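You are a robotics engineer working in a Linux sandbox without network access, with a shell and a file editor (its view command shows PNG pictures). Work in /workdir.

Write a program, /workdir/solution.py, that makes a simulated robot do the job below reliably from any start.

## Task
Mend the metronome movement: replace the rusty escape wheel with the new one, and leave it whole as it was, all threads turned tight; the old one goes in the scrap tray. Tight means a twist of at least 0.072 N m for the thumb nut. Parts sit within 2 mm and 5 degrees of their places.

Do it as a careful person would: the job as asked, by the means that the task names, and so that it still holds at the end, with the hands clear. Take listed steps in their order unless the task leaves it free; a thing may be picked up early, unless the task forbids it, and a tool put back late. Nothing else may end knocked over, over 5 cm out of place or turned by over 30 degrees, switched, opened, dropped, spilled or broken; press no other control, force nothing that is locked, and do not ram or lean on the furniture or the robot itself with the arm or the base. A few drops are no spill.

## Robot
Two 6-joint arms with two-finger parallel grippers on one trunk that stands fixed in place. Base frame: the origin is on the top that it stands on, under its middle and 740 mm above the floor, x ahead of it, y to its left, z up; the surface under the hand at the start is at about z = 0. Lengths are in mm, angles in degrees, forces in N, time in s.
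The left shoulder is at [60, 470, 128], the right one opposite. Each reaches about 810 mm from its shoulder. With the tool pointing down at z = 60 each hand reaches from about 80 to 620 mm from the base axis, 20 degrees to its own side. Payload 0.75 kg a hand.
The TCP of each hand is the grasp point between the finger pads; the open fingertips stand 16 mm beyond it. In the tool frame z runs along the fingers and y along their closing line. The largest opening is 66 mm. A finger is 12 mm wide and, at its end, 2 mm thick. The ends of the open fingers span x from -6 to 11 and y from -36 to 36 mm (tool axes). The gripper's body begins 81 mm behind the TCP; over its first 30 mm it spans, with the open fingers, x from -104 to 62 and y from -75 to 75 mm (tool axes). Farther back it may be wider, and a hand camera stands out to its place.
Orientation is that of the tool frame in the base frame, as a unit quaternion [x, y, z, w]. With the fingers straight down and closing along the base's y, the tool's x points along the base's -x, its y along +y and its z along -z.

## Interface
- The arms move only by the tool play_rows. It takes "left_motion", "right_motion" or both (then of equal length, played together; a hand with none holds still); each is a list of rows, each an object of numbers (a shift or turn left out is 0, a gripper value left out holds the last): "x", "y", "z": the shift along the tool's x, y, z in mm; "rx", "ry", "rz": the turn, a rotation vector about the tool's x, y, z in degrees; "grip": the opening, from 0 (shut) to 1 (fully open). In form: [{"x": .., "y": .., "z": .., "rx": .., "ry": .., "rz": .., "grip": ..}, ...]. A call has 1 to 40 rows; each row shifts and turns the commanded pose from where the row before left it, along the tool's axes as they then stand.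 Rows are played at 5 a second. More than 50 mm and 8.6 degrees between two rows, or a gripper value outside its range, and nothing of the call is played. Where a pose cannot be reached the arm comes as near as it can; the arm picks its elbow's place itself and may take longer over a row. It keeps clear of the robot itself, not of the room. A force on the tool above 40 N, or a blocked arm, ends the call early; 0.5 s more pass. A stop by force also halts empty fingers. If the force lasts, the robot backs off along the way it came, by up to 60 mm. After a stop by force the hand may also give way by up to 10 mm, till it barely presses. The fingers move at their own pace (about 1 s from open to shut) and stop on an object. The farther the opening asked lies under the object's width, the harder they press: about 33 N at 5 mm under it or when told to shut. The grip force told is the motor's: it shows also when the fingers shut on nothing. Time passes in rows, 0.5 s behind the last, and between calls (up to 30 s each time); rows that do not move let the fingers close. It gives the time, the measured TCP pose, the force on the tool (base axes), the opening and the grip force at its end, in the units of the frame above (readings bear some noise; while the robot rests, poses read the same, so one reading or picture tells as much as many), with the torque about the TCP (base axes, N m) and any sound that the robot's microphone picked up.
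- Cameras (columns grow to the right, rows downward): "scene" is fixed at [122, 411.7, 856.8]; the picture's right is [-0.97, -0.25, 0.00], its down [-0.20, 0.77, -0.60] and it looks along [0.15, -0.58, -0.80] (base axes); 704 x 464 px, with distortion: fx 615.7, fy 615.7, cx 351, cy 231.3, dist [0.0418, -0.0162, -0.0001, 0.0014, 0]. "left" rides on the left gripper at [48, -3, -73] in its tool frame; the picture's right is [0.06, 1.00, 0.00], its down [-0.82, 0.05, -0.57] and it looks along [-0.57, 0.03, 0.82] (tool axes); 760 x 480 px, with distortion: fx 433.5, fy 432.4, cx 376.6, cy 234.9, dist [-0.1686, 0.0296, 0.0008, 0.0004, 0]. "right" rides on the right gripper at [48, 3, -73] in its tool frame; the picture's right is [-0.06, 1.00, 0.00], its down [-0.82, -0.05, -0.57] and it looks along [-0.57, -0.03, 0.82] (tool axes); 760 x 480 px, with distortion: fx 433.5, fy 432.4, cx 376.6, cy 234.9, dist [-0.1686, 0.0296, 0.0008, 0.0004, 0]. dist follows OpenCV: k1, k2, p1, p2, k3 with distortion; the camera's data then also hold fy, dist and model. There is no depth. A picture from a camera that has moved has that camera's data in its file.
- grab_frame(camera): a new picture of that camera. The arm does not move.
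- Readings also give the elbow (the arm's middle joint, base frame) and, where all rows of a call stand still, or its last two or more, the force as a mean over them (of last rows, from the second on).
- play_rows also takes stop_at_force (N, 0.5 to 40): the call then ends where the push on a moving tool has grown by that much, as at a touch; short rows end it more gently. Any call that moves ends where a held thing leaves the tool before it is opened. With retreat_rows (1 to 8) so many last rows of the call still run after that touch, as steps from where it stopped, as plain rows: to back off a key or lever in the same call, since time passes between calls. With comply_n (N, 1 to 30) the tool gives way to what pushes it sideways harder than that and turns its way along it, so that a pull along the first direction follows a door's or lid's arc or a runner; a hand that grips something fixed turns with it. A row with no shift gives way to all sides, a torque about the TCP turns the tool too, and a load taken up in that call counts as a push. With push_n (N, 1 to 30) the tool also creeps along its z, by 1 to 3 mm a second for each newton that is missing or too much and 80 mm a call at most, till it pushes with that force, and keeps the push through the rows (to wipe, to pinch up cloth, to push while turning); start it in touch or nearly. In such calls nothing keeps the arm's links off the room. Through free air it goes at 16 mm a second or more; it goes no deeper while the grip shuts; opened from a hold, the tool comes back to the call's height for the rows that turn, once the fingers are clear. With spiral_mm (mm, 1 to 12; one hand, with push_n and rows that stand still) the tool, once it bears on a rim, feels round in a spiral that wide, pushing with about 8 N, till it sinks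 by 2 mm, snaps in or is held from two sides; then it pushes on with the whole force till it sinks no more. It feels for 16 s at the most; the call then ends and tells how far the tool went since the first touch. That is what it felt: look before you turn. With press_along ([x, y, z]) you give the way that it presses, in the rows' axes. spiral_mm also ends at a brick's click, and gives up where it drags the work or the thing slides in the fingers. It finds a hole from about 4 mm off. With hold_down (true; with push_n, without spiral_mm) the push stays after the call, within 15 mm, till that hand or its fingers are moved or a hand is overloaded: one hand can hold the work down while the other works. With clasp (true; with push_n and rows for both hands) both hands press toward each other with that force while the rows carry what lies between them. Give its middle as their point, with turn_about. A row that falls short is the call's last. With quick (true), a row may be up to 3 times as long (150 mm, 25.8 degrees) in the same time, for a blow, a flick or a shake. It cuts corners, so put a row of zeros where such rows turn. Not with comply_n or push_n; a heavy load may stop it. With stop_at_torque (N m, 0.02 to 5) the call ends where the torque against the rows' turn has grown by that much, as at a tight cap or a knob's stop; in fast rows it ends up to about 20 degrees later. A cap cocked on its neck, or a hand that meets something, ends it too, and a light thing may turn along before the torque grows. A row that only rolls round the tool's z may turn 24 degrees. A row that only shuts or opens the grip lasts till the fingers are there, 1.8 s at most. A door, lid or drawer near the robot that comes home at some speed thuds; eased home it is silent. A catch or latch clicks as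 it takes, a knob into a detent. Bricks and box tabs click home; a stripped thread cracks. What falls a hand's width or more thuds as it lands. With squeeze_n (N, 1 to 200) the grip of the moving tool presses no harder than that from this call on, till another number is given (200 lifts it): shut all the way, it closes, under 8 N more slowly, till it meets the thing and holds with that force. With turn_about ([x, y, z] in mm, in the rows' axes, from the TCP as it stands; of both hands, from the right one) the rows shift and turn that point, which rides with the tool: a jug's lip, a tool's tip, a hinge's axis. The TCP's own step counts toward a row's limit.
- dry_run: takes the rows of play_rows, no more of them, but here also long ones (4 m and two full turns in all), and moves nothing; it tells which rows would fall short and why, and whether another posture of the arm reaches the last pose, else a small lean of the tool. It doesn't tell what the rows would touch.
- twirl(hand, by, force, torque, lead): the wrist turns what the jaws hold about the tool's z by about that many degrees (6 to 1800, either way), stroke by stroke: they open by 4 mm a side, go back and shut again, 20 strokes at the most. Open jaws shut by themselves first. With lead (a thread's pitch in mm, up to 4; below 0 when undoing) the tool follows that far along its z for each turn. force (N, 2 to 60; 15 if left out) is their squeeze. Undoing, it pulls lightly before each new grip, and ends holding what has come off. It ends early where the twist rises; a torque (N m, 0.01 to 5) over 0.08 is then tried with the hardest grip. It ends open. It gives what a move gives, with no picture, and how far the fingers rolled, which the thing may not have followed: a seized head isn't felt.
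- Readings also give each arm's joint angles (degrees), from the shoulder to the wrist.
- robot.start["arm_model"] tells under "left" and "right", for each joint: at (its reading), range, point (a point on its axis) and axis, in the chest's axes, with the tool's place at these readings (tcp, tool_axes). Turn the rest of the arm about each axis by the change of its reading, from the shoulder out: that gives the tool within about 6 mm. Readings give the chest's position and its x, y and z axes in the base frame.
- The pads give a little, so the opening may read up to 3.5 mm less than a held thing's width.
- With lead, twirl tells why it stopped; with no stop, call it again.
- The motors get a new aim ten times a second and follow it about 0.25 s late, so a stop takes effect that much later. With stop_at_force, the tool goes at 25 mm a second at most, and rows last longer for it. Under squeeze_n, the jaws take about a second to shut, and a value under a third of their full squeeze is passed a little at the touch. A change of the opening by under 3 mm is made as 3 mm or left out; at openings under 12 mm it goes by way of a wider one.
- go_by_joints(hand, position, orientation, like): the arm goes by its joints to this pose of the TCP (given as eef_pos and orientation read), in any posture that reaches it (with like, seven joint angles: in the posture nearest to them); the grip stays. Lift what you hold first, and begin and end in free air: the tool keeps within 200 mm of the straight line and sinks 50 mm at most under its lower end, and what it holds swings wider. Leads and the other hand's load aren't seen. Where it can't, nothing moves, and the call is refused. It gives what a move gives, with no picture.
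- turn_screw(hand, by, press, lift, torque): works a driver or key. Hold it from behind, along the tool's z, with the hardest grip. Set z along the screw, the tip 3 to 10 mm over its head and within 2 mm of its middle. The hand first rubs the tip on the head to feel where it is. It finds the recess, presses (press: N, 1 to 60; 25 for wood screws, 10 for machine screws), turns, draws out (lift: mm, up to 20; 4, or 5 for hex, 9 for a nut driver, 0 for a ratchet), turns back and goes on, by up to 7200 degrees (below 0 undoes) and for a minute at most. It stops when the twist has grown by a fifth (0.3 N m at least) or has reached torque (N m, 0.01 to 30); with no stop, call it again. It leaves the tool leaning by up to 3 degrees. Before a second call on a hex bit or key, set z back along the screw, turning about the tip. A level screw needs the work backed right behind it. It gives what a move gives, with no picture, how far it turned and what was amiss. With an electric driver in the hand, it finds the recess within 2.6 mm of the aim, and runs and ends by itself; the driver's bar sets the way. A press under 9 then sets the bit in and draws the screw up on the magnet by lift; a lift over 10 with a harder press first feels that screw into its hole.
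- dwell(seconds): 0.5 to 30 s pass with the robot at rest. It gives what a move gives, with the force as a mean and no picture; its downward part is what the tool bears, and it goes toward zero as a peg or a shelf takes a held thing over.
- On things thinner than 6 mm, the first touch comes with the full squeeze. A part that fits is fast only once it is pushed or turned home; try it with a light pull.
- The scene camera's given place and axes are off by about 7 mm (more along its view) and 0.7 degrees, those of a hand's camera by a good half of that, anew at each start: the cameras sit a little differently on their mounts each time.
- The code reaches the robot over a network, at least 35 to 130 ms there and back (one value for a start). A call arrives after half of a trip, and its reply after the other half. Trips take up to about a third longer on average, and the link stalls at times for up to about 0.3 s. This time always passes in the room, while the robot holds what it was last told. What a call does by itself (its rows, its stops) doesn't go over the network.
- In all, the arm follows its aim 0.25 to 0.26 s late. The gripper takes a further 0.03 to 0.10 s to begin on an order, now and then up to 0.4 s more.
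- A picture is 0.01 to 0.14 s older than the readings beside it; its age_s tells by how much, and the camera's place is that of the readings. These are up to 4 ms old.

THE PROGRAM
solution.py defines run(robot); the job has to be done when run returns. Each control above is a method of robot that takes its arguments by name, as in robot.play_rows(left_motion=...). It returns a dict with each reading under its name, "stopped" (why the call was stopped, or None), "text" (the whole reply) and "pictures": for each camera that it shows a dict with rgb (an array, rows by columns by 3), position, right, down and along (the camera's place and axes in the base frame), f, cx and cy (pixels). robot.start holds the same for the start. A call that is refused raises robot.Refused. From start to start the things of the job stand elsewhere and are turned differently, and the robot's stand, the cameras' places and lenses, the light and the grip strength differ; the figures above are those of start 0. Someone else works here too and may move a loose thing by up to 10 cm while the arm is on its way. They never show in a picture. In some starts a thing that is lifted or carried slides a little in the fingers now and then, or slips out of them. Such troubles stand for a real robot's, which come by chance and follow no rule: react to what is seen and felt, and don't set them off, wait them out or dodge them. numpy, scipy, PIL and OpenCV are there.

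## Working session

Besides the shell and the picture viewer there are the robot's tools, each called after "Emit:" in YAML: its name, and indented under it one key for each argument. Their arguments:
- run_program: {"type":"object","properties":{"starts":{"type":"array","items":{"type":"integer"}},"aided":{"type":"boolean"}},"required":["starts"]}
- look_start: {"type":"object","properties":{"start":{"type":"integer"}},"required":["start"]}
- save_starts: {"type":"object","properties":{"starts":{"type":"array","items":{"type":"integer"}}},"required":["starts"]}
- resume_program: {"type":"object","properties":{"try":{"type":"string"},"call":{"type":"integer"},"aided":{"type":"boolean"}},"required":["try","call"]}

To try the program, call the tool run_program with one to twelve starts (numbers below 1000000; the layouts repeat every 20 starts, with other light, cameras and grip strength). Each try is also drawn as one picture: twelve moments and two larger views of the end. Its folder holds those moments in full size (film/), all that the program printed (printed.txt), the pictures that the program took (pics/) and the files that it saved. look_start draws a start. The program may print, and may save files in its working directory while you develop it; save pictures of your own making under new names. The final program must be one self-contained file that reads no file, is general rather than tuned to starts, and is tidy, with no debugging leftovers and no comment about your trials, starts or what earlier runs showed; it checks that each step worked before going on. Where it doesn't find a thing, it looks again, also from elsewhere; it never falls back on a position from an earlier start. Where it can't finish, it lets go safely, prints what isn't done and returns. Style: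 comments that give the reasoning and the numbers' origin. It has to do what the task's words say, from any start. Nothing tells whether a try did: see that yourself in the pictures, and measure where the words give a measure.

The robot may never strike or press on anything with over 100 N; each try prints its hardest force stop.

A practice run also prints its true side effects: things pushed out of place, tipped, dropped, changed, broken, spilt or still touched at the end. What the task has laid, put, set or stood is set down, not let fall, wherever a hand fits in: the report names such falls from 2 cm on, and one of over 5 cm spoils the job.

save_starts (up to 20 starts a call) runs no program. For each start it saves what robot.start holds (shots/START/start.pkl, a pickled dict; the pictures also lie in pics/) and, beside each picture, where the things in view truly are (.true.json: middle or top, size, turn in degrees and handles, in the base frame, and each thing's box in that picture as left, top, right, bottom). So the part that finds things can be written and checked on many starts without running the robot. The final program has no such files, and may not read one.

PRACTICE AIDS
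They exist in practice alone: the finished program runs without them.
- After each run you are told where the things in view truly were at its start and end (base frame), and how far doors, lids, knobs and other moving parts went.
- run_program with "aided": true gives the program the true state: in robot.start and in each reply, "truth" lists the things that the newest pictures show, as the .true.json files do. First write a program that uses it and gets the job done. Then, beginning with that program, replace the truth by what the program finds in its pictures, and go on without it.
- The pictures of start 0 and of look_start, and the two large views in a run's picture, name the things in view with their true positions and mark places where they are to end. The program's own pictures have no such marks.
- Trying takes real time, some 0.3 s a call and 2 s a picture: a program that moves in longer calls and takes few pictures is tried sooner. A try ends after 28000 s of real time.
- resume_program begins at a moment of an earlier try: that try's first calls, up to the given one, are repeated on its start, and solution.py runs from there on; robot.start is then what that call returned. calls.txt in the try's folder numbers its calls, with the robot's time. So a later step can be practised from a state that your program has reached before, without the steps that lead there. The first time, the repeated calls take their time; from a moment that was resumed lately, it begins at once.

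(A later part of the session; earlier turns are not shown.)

```bash
cd /workdir && cat parts/10_geometry.py parts/20_tracker.py parts/25_shapes.py
```

```text
from contextlib import suppress
from functools import cached_property

import cv2
import numpy as np
from scipy.spatial import ConvexHull
from scipy.spatial.transform import Rotation


# --------------------------------------------------------------------------------------
# Rigid poses: 4 x 4 matrices, lengths in mm, angles in degrees.
# --------------------------------------------------------------------------------------

UP = np.array([0.0, 0.0, 1.0])


def rotation(vector):
    return Rotation.from_rotvec(np.array(vector, float), degrees=True).as_matrix()


def rotvec(matrix):
    return Rotation.from_matrix(matrix).as_rotvec(degrees=True)


def pose(R=None, p=(0, 0, 0)):
    T = np.eye(4)
    if R is not None:
        T[:3, :3] = R
    T[:3, 3] = p
    return T


def shift(x=0.0, y=0.0, z=0.0):
    return pose(None, (x, y, z))


def spin(degrees):
    return pose(rotation((0, 0, degrees)))


def inverse(T):
    return pose(T[:3, :3].T, -T[:3, :3].T @ T[:3, 3])


def carry(T, points):
    return np.asarray(points, float) @ T[:3, :3].T + T[:3, 3]


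def nudge(step, pivot=(0, 0, 0)):
    """The pose that turns by step[3:] about the pivot and then shifts by step[:3]."""
    R = rotation(step[3:])
    return pose(R, np.asarray(step[:3]) + pivot - R @ np.asarray(pivot, float))


def offset(T, pivot=(0, 0, 0)):
    """The inverse of nudge."""
    return np.r_[carry(T, pivot) - pivot, rotvec(T[:3, :3])]


def by_kind(step):
    """The size of a step sideways and in height, and of its tilt and its turn."""
    return np.maximum.reduceat(np.abs(step), (0, 2, 3, 5))


def unit(v):
    v = np.asarray(v, float)
    return v / np.maximum(np.linalg.norm(v, axis=-1, keepdims=True), 1e-9)


def norm(v):
    return float(np.linalg.norm(v))


def angle_between(a, b):
    return float(np.degrees(np.arccos(np.clip(unit(a) @ unit(b), -1, 1))))


def swing(a, b):
    """The smallest rotation that takes direction a to direction b."""
    return rotation(unit(np.cross(a, b)) * angle_between(a, b))


def heading(v):
    return float(np.degrees(np.arctan2(v[1], v[0])))


def wrap(degrees, period=360.0):
    return (degrees + period / 2) % period - period / 2


# --------------------------------------------------------------------------------------
# Seeing: a wire model of a thing is laid over the edges in a picture.
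# --------------------------------------------------------------------------------------

class Shape:
    """A wire model: points along its edges, upright rods, and convex solids that hide things."""

    STEP = 1.2          # mm between edge points: some 5 px at working distance

    def __init__(self, pivot=(0, 0, 0)):
        self.pivot = np.array(pivot, float)
        self.steps = [nudge(0.01 * e, self.pivot) for e in np.eye(6)]
        self.points = np.zeros((0, 3))
        self.tangents = np.zeros((0, 3))
        self.rods = []
        self.solids = []
        self.corners = np.zeros((0, 3))

    def add(self, points, tangents):
        self.points = np.vstack([self.points, points])
        self.tangents = np.vstack([self.tangents, np.broadcast_to(unit(tangents), points.shape)])
        return self

    def line(self, a, b, step=STEP):
        a, b = np.array(a, float), np.array(b, float)
        n = max(1, int(norm(b - a) / step))
        return self.add(a + np.outer((np.arange(n) + 1.0) / (n + 1), b - a), b - a)

    def outline(self, corners, z, step=STEP):
        for a, b in zip(corners, corners[1:] + corners[:1]):
            self.line((*a, z), (*b, z), step)
        return self

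    def circle(self, x, y, r, z):
        a = np.linspace(0, 2 * np.pi, max(12, int(2 * np.pi * r / self.STEP)), endpoint=False)
        return self.add(np.c_[x + r * np.cos(a), y + r * np.sin(a), z + 0 * a],
                        np.c_[-np.sin(a), np.cos(a), 0 * a])

    def solid(self, corners):
        self.solids.append(np.unique(ConvexHull(corners).equations.round(6), axis=0))
        self.corners = np.vstack([self.corners, corners])
        return self

    def prism(self, corners, z0, z1, step=STEP):
        for c in corners:
            self.line((*c, z0), (*c, z1), step)
        self.solid([(*c, z) for c in corners for z in (z0, z1)])
        return self.outline(corners, z0, step).outline(corners, z1, step)

    def cylinder(self, x, y, r, z0, z1, rims=(0, 1)):
        a = np.radians(np.arange(0, 360, 30))
        self.solid([(x + r * np.cos(t), y + r * np.sin(t), z) for t in a for z in (z0, z1)])
        self.rods.append((x, y, r, z0, z1))
        for k in rims:
            self.circle(x, y, r, (z0, z1)[k])
        return self

    def joined(self, other, T):
        """This shape with another one that stands upright in it, at the pose T."""
        both = Shape(self.pivot).add(self.points, self.tangents)
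        both.add(carry(T, other.points), other.tangents @ T[:3, :3].T)
        both.rods = self.rods + [(*carry(T, (x, y, 0))[:2], r, z0 + T[2, 3], z1 + T[2, 3])
                                 for x, y, r, z0, z1 in other.rods]
        both.solids = self.solids + [planes @ inverse(T) for planes in other.solids]
        both.corners = np.vstack([self.corners, carry(T, other.corners)])
        return both

    def lowest(self, T):
        return carry(T, self.corners)[:, 2].min()

    @cached_property
    def hull(self):
        return Shape().solid(self.corners)

    @cached_property
    def samples(self):
        return np.vstack([self.points, self.corners])

    def distance(self, points):
        """About how far each point is from the solids; below 0 inside them."""
        return np.min([(points @ planes[:, :3].T + planes[:, 3]).max(axis=1) for planes in self.solids], axis=0)

    def edges(self, eye):
        """Edge points and their directions, with the rods' outlines as seen from eye."""
        points = [self.points]
        for x, y, r, z0, z1 in self.rods:
            to_eye = eye[:2] - (x, y)
            if norm(to_eye) > 3 * r:
                z = np.linspace(z0, z1, int((z1 - z0) / self.STEP) + 2)[1:-1]
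                for side in (-1, 1):
                    a = np.radians(heading(to_eye)) + side * np.arccos(r / norm(to_eye))
                    points.append(np.c_[x + r * np.cos(a) + 0 * z, y + r * np.sin(a) + 0 * z, z])
        points = np.vstack(points)
        return points, np.vstack([self.tangents, np.tile(UP, (len(points) - len(self.points), 1))])

    def hides(self, points, eye, margin):
        """Which points lie, seen from eye, behind a solid grown by margin."""
        hidden = np.zeros(len(points), bool)
        for planes in self.solids:
            height = points @ planes[:, :3].T + planes[:, 3] - margin
            rate = (eye - points) @ planes[:, :3].T
            with np.errstate(divide="ignore", invalid="ignore"):
                cut = -height / rate
            enter = np.where(rate < 0, cut, 0).max(axis=1)
            leave = np.where(rate > 0, cut, 1).min(axis=1)
            hidden |= np.maximum(enter, 0) < np.minimum(leave, 1)
        return hidden


def clearance(a, b):
    """About how far apart two (shape, pose) are; below 0 if they overlap."""
    return min(shape.distance(carry(inverse(T) @ U, other.samples)).min() for (shape, T), (other, U) in ((a, b), (b, a)))


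class Picture:
    """A picture, its camera's pose (eye), and the shapes and poses of what may block the view."""

    EDGE = 0.022        # the least change of log colour per pixel that counts as an edge

    def __init__(self, shot, eye, blockers=()):
        self.rgb, self.eye, self.blockers, self.masks = shot["rgb"], eye, list(blockers), {}
        self.height, self.width = self.rgb.shape[:2]
        self.focal = np.array([shot["f"], shot.get("fy", shot["f"])])
        self.centre = np.array([shot["cx"], shot["cy"]])
        self.dist = np.array(shot.get("dist", np.zeros(5)), float)
        # In log colour an edge is as strong in shade as in light; the 14 keeps the grain of
        # dark parts down.
        self.log = cv2.GaussianBlur(np.log(self.rgb.astype(np.float32) + 14), (0, 0), 0.7)

    @cached_property
    def tensor(self):
        """The products xx, xy and yy of the picture's gradients."""
        gx, gy = (cv2.Sobel(self.log, cv2.CV_32F, *d) / 8 for d in ((1, 0), (0, 1)))
        return [v.mean(axis=2) for v in (gx * gx, gx * gy, gy * gy)]

    @cached_property
    def directions(self):
        """Cosine and sine of twice the edges' angle, so that an edge's two senses count alike."""
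        xx, xy, yy = self.tensor
        return [cv2.GaussianBlur(v / (xx + yy + (2 * self.EDGE) ** 2), (0, 0), 1.2) for v in (xx - yy, 2 * xy)]

    def mask(self, cue):
        """The pixels that a cue marks, grown by 2 px so as to take in the edges."""
        if cue not in self.masks:
            self.masks[cue] = cv2.dilate(np.float32(cue(self)), np.ones((5, 5)))
        return self.masks[cue]

    def project(self, points):
        """Pixels of points. Those behind the camera, or beyond the lens model, fall outside."""
        ahead = (points - self.eye[:3, 3]) @ self.eye[:3, :3]
        xy = ahead[:, :2] / np.maximum(ahead[:, 2:], 1e-3)
        x, y = xy.T
        k1, k2, p1, p2, k3 = self.dist
        r2 = np.minimum(x * x + y * y, 2.5)
        x, y = np.clip(x, -2, 2), np.clip(y, -2, 2)
        xy = xy * (1 + r2 * (k1 + r2 * (k2 + r2 * k3)))[:, None] + np.c_[
            2 * p1 * x * y + p2 * (r2 + 2 * x * x), p1 * (r2 + 2 * y * y) + 2 * p2 * x * y]
        return np.clip(xy * self.focal + self.centre, -9999, 9999)

    def ground(self, pixels, height):
        """The points at this height that the pixels show."""
        K = np.diag([*self.focal, 1.0])
        K[:2, 2] = self.centre
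        xy = cv2.undistortPointsIter(np.array(pixels, float).reshape(-1, 1, 2), K, self.dist, None,
                                     None, (cv2.TERM_CRITERIA_COUNT, 20, 0))[:, 0]
        rays = np.c_[xy, np.ones(len(xy))] @ self.eye[:3, :3].T
        return self.eye[:3, 3] + rays * (height - self.eye[2, 3]) / np.minimum(rays[:, 2:], -0.05)

    def shows(self, points):
        pixels = self.project(points)
        shown = np.all((pixels > 4) & (pixels < (self.width - 5, self.height - 5)), axis=1)
        for shape, T in self.blockers:
            back = inverse(T)
            shown[shown] = ~shape.hides(carry(back, points[shown]), carry(back, self.eye[:3, 3]), 0.3)
        return shown

    @staticmethod
    def sample(image, pixels):
        pixels = pixels.astype(np.float32)
        return cv2.remap(image, pixels[..., 0], pixels[..., 1], cv2.INTER_LINEAR,
                         borderMode=cv2.BORDER_REPLICATE)

    def visible(self, shape, T):
        """The shape's edge points in view, their pixels, and the edges' normals in the picture."""
        eye = carry(inverse(T), self.eye[:3, 3])
        points, tangents = shape.edges(eye)
        keep = self.shows(carry(T, points))
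        keep &= np.abs(np.sum(tangents * unit(points - eye), axis=1)) < 0.96     # not end-on
        keep[keep] = ~shape.hides(points[keep], eye, -0.15)
        points, tangents = points[keep], tangents[keep]
        pixels = self.project(carry(T, points))
        along = unit(self.project(carry(T, points + 0.1 * tangents)) - pixels)
        return points, pixels, along[:, ::-1] * (1, -1)

    def nearest_edges(self, pixels, normals, reach):
        """How far along its normal each point's edge lies, and how strong it is (0 to 1)."""
        line = pixels[:, None] + np.arange(-reach - 2, reach + 3)[None, :, None] * normals[:, None]
        along = (normals[:, ::-1] * (1, -1))[:, None]
        colour = sum(self.sample(self.log, line + k * along) for k in (-1.5, 0, 1.5)) / 3
        s = np.sqrt(np.mean((colour[:, 2:] - colour[:, :-2]) ** 2, axis=2)) / 2
        left, mid, right = s[:, :-2], s[:, 1:-1], s[:, 2:]
        steps = np.arange(-reach, reach + 1)
        worth = ((mid >= left) & (mid > right) & (mid > self.EDGE)) * mid / (mid + 4 * self.EDGE)
        worth = worth * np.exp(-0.5 * (steps / (0.6 * reach)) ** 2)
        best = worth.argmax(axis=1)
        a, b, c = (v[np.arange(len(s)), best] for v in (left, mid, right))
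        fine = np.clip(0.5 * (a - c) / np.minimum(a - 2 * b + c, -1e-6), -0.5, 0.5)
        return steps[best] + fine, (worth.max(axis=1) > 0) * b / (b + 2 * self.EDGE)

    def measure(self, shape, T, reach):
        """A row for each edge point in view: the pixels to its edge, that edge's strength, and the
        pixels by which the point moves for each mm and degree of the shape."""
        points, pixels, normals = self.visible(shape, T)
        if len(points) == 0:
            return np.zeros((0, 8))
        moved = (self.project(carry(T @ step, points)) for step in shape.steps)
        slopes = [np.sum((m - pixels) * normals, axis=1) / 0.01 for m in moved]
        return np.transpose([*self.nearest_edges(pixels, normals, reach), *slopes])

    def slides(self, shape, T, mm, count):
        """Poses slid level, by up to about mm, to where most edges fit."""
        _, pixels, normals = self.visible(shape, T)
        if len(pixels) < 8:
            return []
        pivot = carry(T, shape.pivot)
        radius = int(mm * self.focal[0] / norm(pivot - self.eye[:3, 3])) + 1
        cos2, sin2 = (np.pad(v, radius) for v in self.directions)
        score = np.zeros((2 * radius + 1,) * 2, np.float32)
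        for (u, v), (a, b) in zip(pixels.round().astype(int), normals):
            window = np.s_[v:v + 2 * radius + 1, u:u + 2 * radius + 1]
            score += cos2[window] * float(a * a - b * b) + sin2[window] * float(2 * a * b)
        peaks = np.argwhere(score == cv2.dilate(score, np.ones((7, 7))))
        peaks = peaks[np.argsort(-score[tuple(peaks.T)])[:count], ::-1] - radius
        ends = self.ground(pixels.mean(axis=0) + np.vstack([(0, 0), peaks]), pivot[2])
        return [shift(*(end - ends[0])) @ T for end in ends[1:]]


class Fit:
    """A shape's pose, and how well the pictures bear it out."""

    def __init__(self, T, matched, shown, info):
        self.T, self.matched, self.shown, self.info = T, matched, shown, info
        self.share = matched / max(shown, 1)
        self.score = matched - 0.3 * shown      # by chance, about 0.3 of the points find an edge


NO_FIT = Fit(np.eye(4), 0, 0, np.zeros((6, 6)))


def best(fits):
    return max(fits, key=lambda fit: fit.score)


def refine(pictures, shape, T, sigma, reaches=(7, 5, 4, 3, 2, 2)):
    """Robust least squares on the edges. sigma tells how far the shape may be from the guess T: in
    mm sideways and in height, and in degrees of tilt and of turn."""
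    prior = T
    scaled = np.kron(np.eye(2), T[:3, :3]) / np.repeat(sigma, (2, 1, 2, 1))[:, None]
    stiffness = scaled.T @ scaled
    for reach in reaches:
        table = np.vstack([picture.measure(shape, T, reach) for picture in pictures])
        if len(table) < 8:
            return Fit(T, 0, len(table), np.zeros((6, 6)))
        gap, strength, J = table[:, 0], table[:, 1], table[:, 2:]
        away = offset(inverse(prior) @ T, shape.pivot)
        step = np.zeros(6)
        for width in (reach, 0.6 * reach, 0.4 * reach, 0.4 * reach):
            miss = gap - J @ step
            # Neighbouring points err alike, so each counts as if it scattered by 1.5 px.
            weight = strength / (1 + (miss / width) ** 2) ** 2 / 1.5 ** 2
            info = J.T @ (J * weight[:, None])
            step = np.linalg.solve(info + stiffness, J.T @ (weight * gap) - stiffness @ away)
        T = T @ nudge(step, shape.pivot)
    return Fit(T, float(np.sum((strength > 0) * np.exp(-0.5 * (miss / 0.9) ** 2))), len(table), info)


def locate(pictures, shape, T, sigma, mm, count=2):
    """The best fit from the guess T and from its most promising slides by up to mm."""
    starts = [T] + pictures[0].slides(shape, T, mm, count)
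    return best(refine(pictures, shape, start, sigma) for start in starts)


# --------------------------------------------------------------------------------------
# The things' shapes, measured in close pictures. The movement's frame has its origin on the
# table under the middle of its base, y along its length toward the two nuts that stand side by side.
# --------------------------------------------------------------------------------------

BOARD = 13.0                            # height of the workboard's top
PLATE_FOOT, PLATE_TOP = 58.0, 59.9
NUT_FOOT, NUT_RADIUS, NUT_HEIGHT = 60.0, 7.36, 11.0
STUD_TOP, PIN_TOP = 69.0, 62.0          # of the nuts' studs, and of the pins that the wheels turn on
WHEEL_FOOT, WHEEL_HEIGHT = 33.0, 24.0
TRAY_FLOOR, TRAY_RIM = 4.0, 20.0
CASE_TOP = 103.0                        # of the metronome's wooden case, which lies on the board
STUDS = [(-18.95, -38.84), (-21.0, 38.24), (21.0, 38.24)]
ESCAPE, CENTRE, BARREL = (4.0, -18.78), (-6.03, -3.25), (0.0, 20.3)     # the arbors
CENTRE_RADIUS, CENTRE_UNDER = 14.1, 46.5                                # the centre wheel's disc
KNOB, KNOB_HALF, KNOB_TOP = (13.08, 5.4), 6.75, 74.0
OUTLINE = [(-27, -45.5), (12.3, -45.5), (27, -30.75), (27, 45.5), (-27, 45.5)]


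def box(x, y, half_x, half_y):
    return [(x - half_x, y - half_y), (x + half_x, y - half_y), (x + half_x, y + half_y), (x - half_x, y + half_y)]


def frame_shape():
    shape = Shape((0, 0, 55))
    base = box(0, 0, 41.7, 59.6)
    shape.outline(base, 30, 2.5).solid([(*c, z) for c in base for z in (BOARD, 30)])
    shape.prism(OUTLINE, 30, 32.1, 2)
    for x, y in STUDS:
        shape.cylinder(x, y, 3.7, 32.1, PLATE_FOOT - 0.2).cylinder(x, y, 2, PLATE_FOOT, STUD_TOP - 1.5, ())
    for x, y in (ESCAPE, CENTRE, BARREL):
        shape.cylinder(x, y, 1.5, WHEEL_FOOT, PIN_TOP - 1.2, ())
    shape.cylinder(*CENTRE, CENTRE_RADIUS, CENTRE_UNDER, 49.2, (1,)).cylinder(*CENTRE, 3.4, 49.2, 56.9)
    return shape.cylinder(*BARREL, 16, 33, 45.1, (1,)).cylinder(*BARREL, 3.3, 45.1, 56.9)


def wheel_shape():
    """A tube that carries a disc with 24 teeth and 4 windows. Its origin is the middle of its foot."""
    def polar(r, degrees):
        return r * np.cos(np.radians(degrees)), r * np.sin(np.radians(degrees))
    under, top = 18.1, 20.8
    shape = Shape((0, 0, top)).cylinder(0, 0, 3.3, 0, under, (0,)).cylinder(0, 0, 11.4, under, top, ())
    teeth = [polar(r, 15 * k + a) for k in range(24) for r, a in ((11.6, 0.2), (12.4, 2.2), (12.4, 6.8), (11.6, 8.8))]
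    shape.outline(teeth, under).outline(teeth, top)
    for window in range(45, 360, 90):
        corners = [polar(5.35, window)] + [polar(9.15, window + a) for a in range(-30, 31, 15)]
        shape.outline(corners, under, 0.8).outline(corners, top, 0.8)
    return shape.cylinder(0, 0, 4.4, top, WHEEL_HEIGHT).circle(0, 0, 1.6, WHEEL_HEIGHT)


def tray_shape():
    """Its origin is the middle of its underside. Its rounded corners are left out."""
    shape = Shape((0, 0, TRAY_RIM)).solid([(*c, z) for c in box(0, 0, 47, 37) for z in (0, TRAY_FLOOR)])
    for side in (-1, 1):
        for wall in (box(48.5 * side, 0, 0.9, 38), box(0, 38.5 * side, 48, 0.9)):
            shape.solid([(*c, z) for c in wall for z in (0.5, TRAY_RIM - 1.3)])
        for x, y, z in ((49.8, 39.8, 0.5), (49.8, 39.8, 19.3), (47.2, 37.2, 19.3), (47, 37, TRAY_FLOOR)):
            shape.line((side * x, -33, z), (side * x, 33, z), 2.5).line((-43, side * y, z), (43, side * y, z), 2.5)
    return shape


def plate_shape():
    """Its origin is on its underside."""
    top, knob = PLATE_TOP - PLATE_FOOT, KNOB_TOP - PLATE_FOOT
    shape = Shape((0, 0, top)).prism(OUTLINE, 0, top).prism(box(*KNOB, KNOB_HALF, KNOB_HALF), top, knob)
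    shape.outline([(9.61, -35.53), (20.88, -25.7), (20.88, -7.77), (9.61, -7.77)], top)
    for x, y in (ESCAPE, CENTRE, BARREL):
        shape.circle(x, y, 2.15, top)
    return shape.circle(*KNOB, 2, knob + 0.2)


def nut_shape():
    """A knurled head on a collar. Its origin is the middle of its underside."""
    shape = Shape((0, 0, NUT_HEIGHT)).cylinder(0, 0, 4.6, 0, 3, (0,)).cylinder(0, 0, NUT_RADIUS, 3, NUT_HEIGHT)
    return shape.circle(0, 0, 2.06, 0).circle(0, 0, 2.06, NUT_HEIGHT)


def finger_shape(width):
    """The fingers' outlines as their own camera sees them, in the tool's frame."""
    shape = Shape((0, 0, 16))
    for side, flare in ((-1, 15.4), (1, 16.8)):
        def at(x, y, z):
            return x, side * (width / 2 + y), z
        shape.line(at(8.7, 1.65, 16), at(14.7, flare, -15)).line(at(-1.2, -0.15, 16), at(-19.9, 5.2, -35))
        shape.line(at(8.7, -0.15, 16), at(-1.2, -0.15, 16), 0.5).line(at(8.7, 0.05, 16), at(8.7, 1.45, 16), 0.3)
    return shape


def finger_solids(width):
    """The room that the fingers take up: two wedges."""
    shape = Shape()
    for side in (-1, 1):
        tip, root = ([(x, side * (width / 2 + y), z) for x, y in corners] for z, corners in (
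            (16.5, ((9.2, -0.4), (-1.7, -0.4), (9.2, 2.2), (-1.7, 2.2))), (-60, ((25, 3), (-30, 7), (25, 40), (-30, 40)))))
        shape.solid(tip + root)
        for a, b in zip(tip, root):
            shape.line(a, b, 2.5)
    return shape


# Points on the hand's camera and on the gripper's body, in the tool's frame.
BULK = np.array([(x, y, -55) for x in (-25, 0, 25, 45, 70) for y in (-25, 0, 25)]
                + [(x, y, z) for x in np.linspace(-104, 62, 8) for y in range(-75, 76, 25) for z in (-81, -111)])
FRAME, PLATE, NUT, WHEEL, TRAY = frame_shape(), plate_shape(), nut_shape(), wheel_shape(), tray_shape()
CAGE = Shape().solid([(*c, z) for c in OUTLINE for z in (29, 52)])      # the back plate and the room above it
```

```bash
cd /workdir && cat parts/30_arm.py
```

```text
# --------------------------------------------------------------------------------------
# The arm: its geometry, its friction, and where it truly is.
# --------------------------------------------------------------------------------------

OPENING = 66.0                          # mm between the open fingers
TIP = 16.0                              # mm from the TCP to the fingertips
PAD = np.array([3.0, 0.0, 12.0])        # the middle of the pads' ends, which hold the small parts
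DOWN = np.diag([-1.0, 1.0, -1.0])       # fingers down, closing along y
ROW = ("x", "y", "z", "rx", "ry", "rz")


def hand(point, yaw, pitch=0.0):
    """The tool pointing down. At yaw 0 its camera is on the near side, and it closes along y; a
    pitch about that line raises the camera's side."""
    return pose(rotation((0, 0, yaw)) @ rotation((0, pitch, 0)) @ DOWN, point)


def tilt(T):
    return angle_between(T[:3, 2], UP)


class Trouble(Exception):
    """A step did not work."""


class Chain:
    """Kinematics of one arm in the base frame, from the start's arm model."""

    JOINTS = [0, 1, 3, 4, 5, 6]         # the third of the seven readings belongs to no joint

    def __init__(self, model, chest):
        self.at, self.range, points, axes = (
            np.array(model[key], float)[self.JOINTS] for key in ("at", "range", "point", "axis"))
        self.points, self.axes = points + chest, unit(axes)
        self.end = pose(Rotation.from_matrix(np.transpose(model["tool_axes"])).as_matrix(),
                        np.add(model["tcp"], chest))

    def links(self, q):
        """A point on each joint's axis, the axes, and the tool's pose."""
        T, points, axes = np.eye(4), [], []
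        for R, p, a in zip(rotation(self.axes * (q - self.at)[:, None]), self.points, self.axes):
            points.append(carry(T, p))
            axes.append(T[:3, :3] @ a)
            T = T @ pose(R, p - R @ p)
        return np.array(points), np.array(axes), T @ self.end

    def tool(self, q):
        return self.links(q)[2]

    def gap(self, q, goal):
        """The way from the tool to the goal, and the Jacobian, in mm and degrees."""
        points, axes, T = self.links(q)
        J = np.c_[np.radians(np.cross(axes, T[:3, 3] - points)), axes].T
        return offset(goal @ inverse(T), T[:3, 3]), J

    def solve(self, goal, q):
        for _ in range(30):
            miss, J = self.gap(q, goal)
            if np.abs(miss).max() < 1e-3:
                return q
            step = np.linalg.lstsq(J, miss, rcond=None)[0]
            q = q + step * min(1, 20 / np.abs(step).max())
        return None

    def joints(self, coarse, tool):
        """The joint angles are told to 0.1 degrees, a millimetre at the tool; the told pose
        refines them. Each reading is weighed by its rounding and noise."""
        miss, J = self.gap(coarse, tool)
        scatter = np.repeat([0.07, 0.05], 3)
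        A = np.vstack([J / scatter[:, None], np.eye(6) / 0.03])
        return coarse + np.linalg.lstsq(A, np.r_[miss / scatter, np.zeros(6)], rcond=None)[0]

    def sag(self, q):
        """Degrees by which the wrist's two joints bend, unread, under the hand's weight."""
        points, axes, T = self.links(q)
        weights = [(4.4, (points[4] + points[5]) / 2), (6.9, carry(T, (-8, 0, -85)))]     # N, mm
        torque = sum(np.cross(centre - points[4], -weight * UP) for weight, centre in weights) / 1000
        return (axes @ torque) * (0, 0, 0, 0.5, 0.33, 0)                                  # degrees per N m


class Friction:
    """A joint stays put while its aim is within a band about it, but for a slow creep toward the
    aim. Every moving call scatters the aims by about a millimetre at the tool, so a joint that
    slips lands coarsely, while one that only creeps can be steered finely. The middle and width
    of each band are learnt from every free move by a Kalman filter."""

    CREEP = np.array([12.0, 25.0, 13.0, 10.0, 9.0, 15.0])           # s, time constants
    BAND = np.array([0.16, 0.8, 0.6, 0.3, 0.35, 0.3])               # degrees, usual half widths
    SCATTER = np.array([0.06, 0.15, 0.2, 0.13, 0.17, 0.16])         # degrees, of the aims

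    def __init__(self):
        self.middle, self.band = np.zeros(6), self.BAND.copy()
        self.cov = np.array([np.diag([0.3, 0.25 * b]) ** 2 for b in self.BAND])

    def doubt(self, degrees):
        self.cov[:, 0, 0] += np.square(degrees)

    def follow(self, q, aims, middle, band):
        for aim in aims:
            pull = aim - middle - q
            held = np.clip(pull, -band, band)
            q = q + pull - held + held * 0.2 / self.CREEP            # a row lasts 0.2 s
        return q

    def learn(self, before, aims, after):
        aims = list(aims) + [aims[-1]] * 3                          # the pause behind the last row
        travel = np.abs(np.diff([before] + aims, axis=0)).sum(axis=0).max()
        self.doubt(self.SCATTER * (0.1 + 0.1 * np.sqrt(travel)))
        expected, *others = (self.follow(before, aims, self.middle + a, self.band + b)
                             for a, b in ((0, 0), (0.05, 0), (0, 0.05)))
        H = np.transpose([(other - expected) / 0.05 for other in others])
        spread = np.einsum("jab,jb->ja", self.cov, H)
        shaken = min(travel / 10, 1)
        total = np.sum(H * spread, axis=1) + self.SCATTER ** 2 * (H[:, 0] ** 2 + shaken ** 2) + 0.015 ** 2
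        surprise = np.clip(after - expected, -2.5 * np.sqrt(total), 2.5 * np.sqrt(total))
        gain = spread / total[:, None]
        self.middle = self.middle + gain[:, 0] * surprise
        self.band = np.clip(self.band + gain[:, 1] * surprise, 0.5 * self.BAND, 1.6 * self.BAND)
        self.cov = self.cov - gain[:, :, None] * spread[:, None, :]


class Calibration:
    """Where the hand, its camera and the movement truly are: an iterated Kalman filter on the
    joints' zero errors, the camera's seat, the base's height and tilt, the movement's place (it
    stands loose on the board), the front plate's play on its studs, and a small rest that holds
    only near the present posture. The priors are the errors that the robot's description gives."""

    JOINTS, SEAT, BASE, PLACE, PLAY, REST = np.s_[0:6, 6:12, 12:15, 15:18, 18:21, 21:27]
    REST_SIGMA = np.array([0.3, 0.3, 0.4, 0.12, 0.12, 0.1])
    PIVOT = np.array([0.0, 0.0, TIP])

    def __init__(self, chain, camera):
        self.chain, self.camera = chain, camera
        self.x = np.zeros(27)
        self.cov = np.diag(np.r_[0.01, 0.8, 0.8, 3, 1.5, 3.5, 4, 4, 5, 0.4, 0.5, 0.3,
                                 1.5, 0.05, 0.05, 20, 20, 6, 0.1, 0.1, 0.1, self.REST_SIGMA] ** 2)
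        self.last = None

    def base(self, x=None):
        return nudge(np.r_[0, 0, (self.x if x is None else x)[self.BASE], 0])

    def place(self, x=None, which=PLACE):
        east, north, yaw = (self.x if x is None else x)[which]
        return shift(east, north) @ spin(yaw)

    def jolt(self, mm, degrees, which=PLACE):
        """The movement, or the plate on it, may have slid by about this much."""
        self.cov[which, which] += np.diag([mm, mm, degrees]) ** 2

    def tool(self, q, x=None):
        x = self.x if x is None else x
        T = self.base(x) @ self.chain.tool(q + x[self.JOINTS] + self.chain.sag(q))
        return nudge(x[self.REST], carry(T, self.PIVOT)) @ T

    def mount(self, x=None):
        return nudge((self.x if x is None else x)[self.SEAT], self.PIVOT) @ self.camera

    def eye(self, q, x=None):
        return self.tool(q, x) @ self.mount(x)

    def solve(self, goal, q):
        """The joint readings at which the tool is truly at the goal, or None."""
        goal = inverse(nudge(self.x[self.REST], carry(goal, self.PIVOT)) @ self.base()) @ goal
        q = self.chain.solve(goal, q)
        return None if q is None else q - self.x[self.JOINTS] - self.chain.sag(q)

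    def moved(self, q):
        """The rest is forgotten over some 60 mm or 60 degrees."""
        T = self.chain.tool(q)
        if self.last is not None:
            keep = np.ones_like(self.x)
            keep[self.REST] = np.exp(-(norm(offset(inverse(self.last) @ T)) / 60) ** 2)
            self.x = self.x * keep
            self.cov = self.cov * np.outer(keep, keep)
            self.cov[self.REST, self.REST] += np.diag(self.REST_SIGMA ** 2 * (1 - keep[-1] ** 2))
        self.last = T

    def slopes(self, miss, x):
        here = miss(x)
        return here, np.transpose([(here - miss(x + 0.01 * e)) / 0.01 for e in np.eye(len(x))])

    def spread(self, expected, pivot):
        """The standard deviations of an upright shape's expected pose in the camera, as refine takes them."""
        back = inverse(expected(self.x))
        H = self.slopes(lambda x: offset(back @ expected(x), pivot), self.x)[1]
        return by_kind(np.sqrt(np.diag(H @ self.cov @ H.T)))

    def learn(self, expected, fit, pivot, floor):
        """Takes in a fit of a shape whose pose in the camera should be expected(x). No fit is
        trusted beyond floor (mm and degrees), as the wire models are not perfect."""
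        noise = np.linalg.inv(fit.info + 1e-4 * np.eye(6)) + np.diag(np.square(floor))
        x = self.x
        for _ in range(3):
            miss, H = self.slopes(lambda x: offset(inverse(expected(x)) @ fit.T, pivot), x)
            gain = self.cov @ H.T @ np.linalg.inv(H @ self.cov @ H.T + noise)
            x = self.x + gain @ (miss + H @ (x - self.x))
        self.x, self.cov = x, self.cov - gain @ H @ self.cov


class Arm:
    """One arm. Poses are those of the true tool, in the base frame as this arm reckons it."""

    def __init__(self, robot, side):
        self.robot, self.side = robot, side
        self.chain = Chain(robot.start["arm_model"][side], robot.start["chest position"])
        self.friction = Friction()
        self.seated = self.trained = False      # whether its camera's seat, and all else, is calibrated
        self.read(robot.start)
        self.command = self.reading
        # The two arms are mirror images. A roll counts anticlockwise from above, like a yaw.
        self.sense = -np.sign(self.chain.axes[5] @ self.chain.end[:3, 2])
        shot = robot.start["pictures"][side]
        axes = Rotation.from_matrix(np.transpose([shot["right"], shot["down"], shot["along"]]))
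        self.calibration = Calibration(self.chain, inverse(self.reading) @ pose(axes.as_matrix(), shot["position"]))

    def read(self, reply):
        def value(name):
            return reply[f"{self.side}_{name}"]
        self.reading = pose(Rotation.from_quat(value("orientation")).as_matrix(), value("eef_pos"))
        self.q = self.chain.joints(np.array(value("joint angles"))[Chain.JOINTS], self.reading)
        self.width, self.squeeze = value("grip_width"), value("grip_force")
        self.reply = reply

    @property
    def tool(self):
        return self.calibration.tool(self.q)

    @property
    def eye(self):
        return self.calibration.eye(self.q)

    @property
    def roll(self):
        return self.sense * self.q[5]

    @property
    def place(self):
        return self.calibration.place()

    def solve(self, goal, margin=10):
        """The usual posture (elbow up, wrist not flipped) for a goal, or None if it is out of reach."""
        local = inverse(self.calibration.base()) @ goal
        way = local[:3, 3] - 200 * local[:3, 2] - self.chain.points[0]       # shoulder to wrist
        now = self.chain.points[4] - self.chain.points[0]
        turn = wrap(heading(way) - heading(now)) * self.chain.axes[0, 2]
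        q = np.array([self.chain.at[0] + turn, 20, 80, 0, 80, 0])
        q[5] = -self.sense * heading((inverse(self.chain.tool(q)) @ local)[:2, 0])
        q = self.calibration.solve(goal, q)
        if q is None:
            return None
        q[5] = wrap(q[5])
        # A straight elbow cannot be steered, a folded one brings the hand to the robot's body, and a
        # straight wrist would spin about.
        inside = np.all((q > self.chain.range[:, 0] + margin) & (q < self.chain.range[:, 1] - margin))
        return q if inside and 2.7 * margin < q[2] < 145 - margin and q[4] > 12 + margin else None

    def bearing(self, point):
        return heading(point - self.chain.points[0])

    def spare(self, point):
        """mm by which the arm could stretch farther, with the upright hand's TCP at the point."""
        _, shoulder, elbow, _, wrist, _ = self.chain.points
        goal = point + norm(self.chain.end[:3, 3] - wrist) * UP
        return norm(elbow - shoulder) + norm(wrist - elbow) - norm(goal - shoulder)

    def yaw_for(self, point, roll):
        """The upright hand's yaw at the point when the last joint stands at this roll."""
        q = self.solve(hand(point, self.bearing(point)), margin=2)
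        if q is None:
            raise Trouble("a place is out of reach")
        return self.bearing(point) + roll - self.sense * q[5]

    def leaned(self, goal, pivot, outward, sideways=0.0):
        """The goal, leaned about the pivot so that the fingers point away from the shoulder."""
        return nudge(np.r_[0, 0, 0, rotation((0, 0, self.bearing(pivot))) @ (sideways, -outward, 0)], pivot) @ goal

    def within_reach(self, goal, pivot=None):
        """The goal, leaned outward about the pivot as little as a well bent elbow allows, or None."""
        pivot = goal[:3, 3] if pivot is None else pivot
        options = [self.leaned(goal, pivot, lean) for lean in range(0, 31, 3)]
        return next((T for margin in (14, 10) for T in options if self.solve(T, margin) is not None), None)

    def toward(self, goal, **options):
        """Moves to the goal, leaning if it must."""
        goal = self.within_reach(goal)
        if goal is None:
            raise Trouble("a place is out of reach")
        self.move(goal, **options)

    def viewing(self, point, height, turn=0.0, back=0.2):
        """A pose at this height from which the camera sees the point, or None. The camera looks
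        forward by 35 degrees, so the hand stays back by a share of its height."""
        goal = hand((*point[:2], height), self.bearing(point) + turn) @ shift(back * (height - point[2]))
        return self.within_reach(goal, point)

    def rows(self, aims):
        """One row for each aim (joint angles)."""
        rows, command = [], self.command
        for aim in aims:
            step = offset(inverse(command) @ self.chain.tool(aim))
            if np.abs(step).max() < 0.06:       # the robot takes so small a row for standing still
                step = np.zeros(6)
            rows.append(dict(zip(ROW, step.tolist())))
            command = command @ nudge(step)
        return rows

    def send(self, rows, **options):
        """Plays the rows; False if they ended at a torque that was asked for. After a call that ends
        early, the robot goes on from its measured pose."""
        try:
            self.read(self.robot.play_rows(**{f"{self.side}_motion": rows}, **options))
        except self.robot.Refused as refusal:
            self.friction = Friction()
            raise Trouble(f"a move was refused: {refusal}")
        for row in rows:
            self.command = self.command @ nudge([row.get(axis, 0) for axis in ROW])
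        stopped, text = self.reply["stopped"], self.reply["text"]
        log("play", self.side, len(rows), "t", self.reply["t"], "pos", self.tool[:3, 3], "el", self.q[2], "w", self.width, odd(self.reply))
        if "out of reach" in text:
            self.command, self.friction = self.reading, Friction()
            raise Trouble("a move fell short")
        if stopped or "commanded pose is now" in text:
            self.command = self.reading
            self.friction.doubt(0.4)
        if stopped and "torque grew" not in stopped:
            raise Trouble(stopped)
        return not stopped

    def open(self, width):
        self.send([{"grip": float(min(width / OPENING, 1))}])

    def shut(self, newtons):
        self.send([{"grip": 0.0}], squeeze_n=newtons)

    def play(self, aims, width=None, free=True, **options):
        """free: nothing is touched on the way, so that the move tells about the friction."""
        for first in range(0, len(aims), 40):
            before, part = self.q, aims[first:first + 40]
            rows = self.rows(part)
            if width is not None:
                rows[0]["grip"] = float(min(width / OPENING, 1))
            if not self.send(rows, **options):
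                return False
            if free:
                self.friction.learn(before, part, self.q)
        return True

    def line(self, goal, speed):
        """Joint angles, row by row, along a straight line to the goal, easing in and out."""
        end, start = self.solve(goal, margin=2), self.tool
        if end is None:
            raise Trouble("a place is out of reach")
        # The easing's top speed is 1.5 times its mean; a row may turn by 8.6 degrees.
        turn = (end - self.q) @ self.chain.links((self.q + end) / 2)[1]
        count = int(np.ceil(1.5 * max(norm(goal[:3, 3] - start[:3, 3]) / speed * 5, norm(turn) / 6))) + 1
        path = []
        for s in np.arange(1, count + 1) / count:
            s = s * s * (3 - 2 * s)
            q = self.q + s * (end - self.q)
            between = pose(self.calibration.tool(q)[:3, :3], (1 - s) * start[:3, 3] + s * goal[:3, 3])
            straight = self.calibration.solve(between, q)
            path.append(q if straight is None else straight)
        return path

    def move(self, goal, speed=120, width=None, **options):
        """A straight move at up to speed mm/s. Each joint's aim leads by its band, and ends in
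        the band's middle, so that the arm then stands still."""
        path = self.line(goal, speed)
        way = np.clip((path[-1] - self.q) / (0.3 * self.friction.band), -1, 1)
        steps = np.diff([self.q] + path, axis=0)
        leads = [np.where(np.abs(step) > 0.02, np.sign(step), way) for step in steps]
        for k in range(1, len(leads)):
            leads[k] = np.where(np.abs(steps[k]) > 0.02, leads[k], leads[k - 1])
        aims = [q + self.friction.middle + lead * self.friction.band for q, lead in zip(path, leads)]
        return self.play(aims + aims[-1:] + [path[-1] + self.friction.middle], width, **options)

    def miss(self, goal, point):
        """How far a point of the tool is from its goal, and the turn that is missing."""
        return offset(goal @ inverse(self.tool), carry(self.tool, point))

    def levers(self, q, point):
        """mm that a point of the tool moves for each joint's degree."""
        points, axes, T = self.chain.links(q)
        return np.radians(np.cross(axes, carry(T, point) - points)).T

    def settle(self, goal, across=0.4, along=0.8, point=(0, 0, TIP), tries=24):
        """Small pushes until a point of the tool is within these bounds of its goal. The wrist's
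        joints only stick or jump, so they are pushed only when well off, and the three big
        joints make up for them. Each call ends at rest, so any may be the last."""
        end = self.calibration.solve(goal, self.q)
        friction, nearest = self.friction, np.inf
        for count in range(tries):
            miss = self.miss(goal, point)
            nearest = min(nearest, max(norm(miss[:2]) - across, abs(miss[2]) - along))
            if count == 8 and nearest > 1.8:
                raise Trouble("something is in the hand's way")
            slack = 1 + max(count - 6, 0) / 10
            if end is None or (norm(miss[:2]) < across * slack and abs(miss[2]) < along * slack
                               and norm(miss[3:]) < (0.45 + across / 2) * slack):
                break
            step = end - self.q
            step[3:] *= np.abs(step[3:]) > 0.25 + across / 4
            J = self.levers(self.q, point)
            step[:3] = np.linalg.solve(J[:, :3], miss[:3] - J[:, 3:] @ step[3:])
            # A short push overshoots by about as much as it exceeds the band.
            lead = 0.8 * friction.band * np.clip(step / (0.06, 0.12, 0.15, 0.1, 0.1, 0.1), -1, 1) + 0.6 * step
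            self.play([self.q + friction.middle + lead] * 2 + [self.q + friction.middle + step])
        log("settle", count, miss)

    def raised(self, goal, mm):
        """The goal, raised by the shoulder's joint alone."""
        q = self.calibration.solve(goal, self.q)
        q[1] += mm / self.levers(q, (0, 0, TIP))[2, 1]
        return self.calibration.tool(q)

    def sink(self, height, press=2.0):
        """Lowers the TCP to this height with the shoulder's joint alone, which strays least. False
        if something holds it up although the aim lies press mm deeper than friction asks; pressing
        harder would make the elbow give way, and the tool slide outward."""
        friction, start, extra = self.friction, self.q.copy(), 0.0
        per_mm = np.eye(6)[1] / -self.levers(start, (0, 0, TIP))[2, 1]
        while True:
            left, before = self.tool[2, 3] - height, self.tool[2, 3]
            if left < 0.5 or extra > press:
                return left < 0.5
            here = np.where(per_mm != 0, self.q, start) + friction.middle
            lead = np.sign(per_mm) * friction.band + extra * per_mm
            ramp = [here + lead + s * min(left, 4) * per_mm for s in (0.25, 0.5, 0.75, 1, 1)]
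            self.play(ramp + [here + min(left, 4) * per_mm], free=False)
            log("sink", left, extra, before - self.tool[2, 3])
            sunk = before - self.tool[2, 3]
            if sunk < -4:
                raise Trouble("the hand rose instead of sinking")
            if sunk < (0.6 * min(left, 4) if extra < press else 0.4):
                extra += 2.0

    def twist(self, centre, roll, pace=22, press=0.0, **options):
        """Turns the last joint to this roll, by pace degrees a row. The wrist keeps the pads' middle,
        which lies off that joint's axis, on the upright line through centre; press is in degrees of
        the shoulder. False if a torque ended it."""
        friction, q, aims = self.friction, self.q.copy(), []
        J = self.levers(q, PAD)[:2, 3:5]
        bias = friction.middle + (0, press, 0, 0, 0, 0)
        for q[5] in np.linspace(q[5], self.sense * roll, int(abs(roll - self.roll) / pace) + 3)[1:]:
            step = np.linalg.solve(J, (centre - carry(self.calibration.tool(q), PAD))[:2])
            q[3:5] += step
            aims.append(q + bias + np.r_[0, 0, 0, 0.5 * friction.band[3:5] * np.clip(step / 0.1, -1, 1), 0])
        return self.play(aims + [q + bias], quick=pace > 8, **options)

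    def look(self, blockers=()):
        self.calibration.moved(self.q)
        shot = self.robot.grab_frame(camera=self.side)["pictures"][self.side]
        if not self.seated:
            self.find_fingers(Picture(shot, self.eye))
        return Picture(shot, self.eye, [(finger_solids(self.width), self.tool), *blockers])

    def find_fingers(self, picture):
        """Calibrates the camera's seat, which may be 15 mm off, on the fingers that it sees."""
        fingers, calibration = finger_shape(self.width), self.calibration
        fit = best(locate([picture], fingers, self.tool @ shift(z=z), (4, 5, 0.5, 0.3), 16)
                   for z in range(-18, 19, 3))
        log("seat", fit.share)
        if fit.share > 0.8:
            calibration.learn(lambda x: picture.eye @ inverse(calibration.mount(x)), fit, fingers.pivot,
                              (0.05, 0.05, 0.2, 0.2, 0.2, 0.2))
            self.seated = True
```

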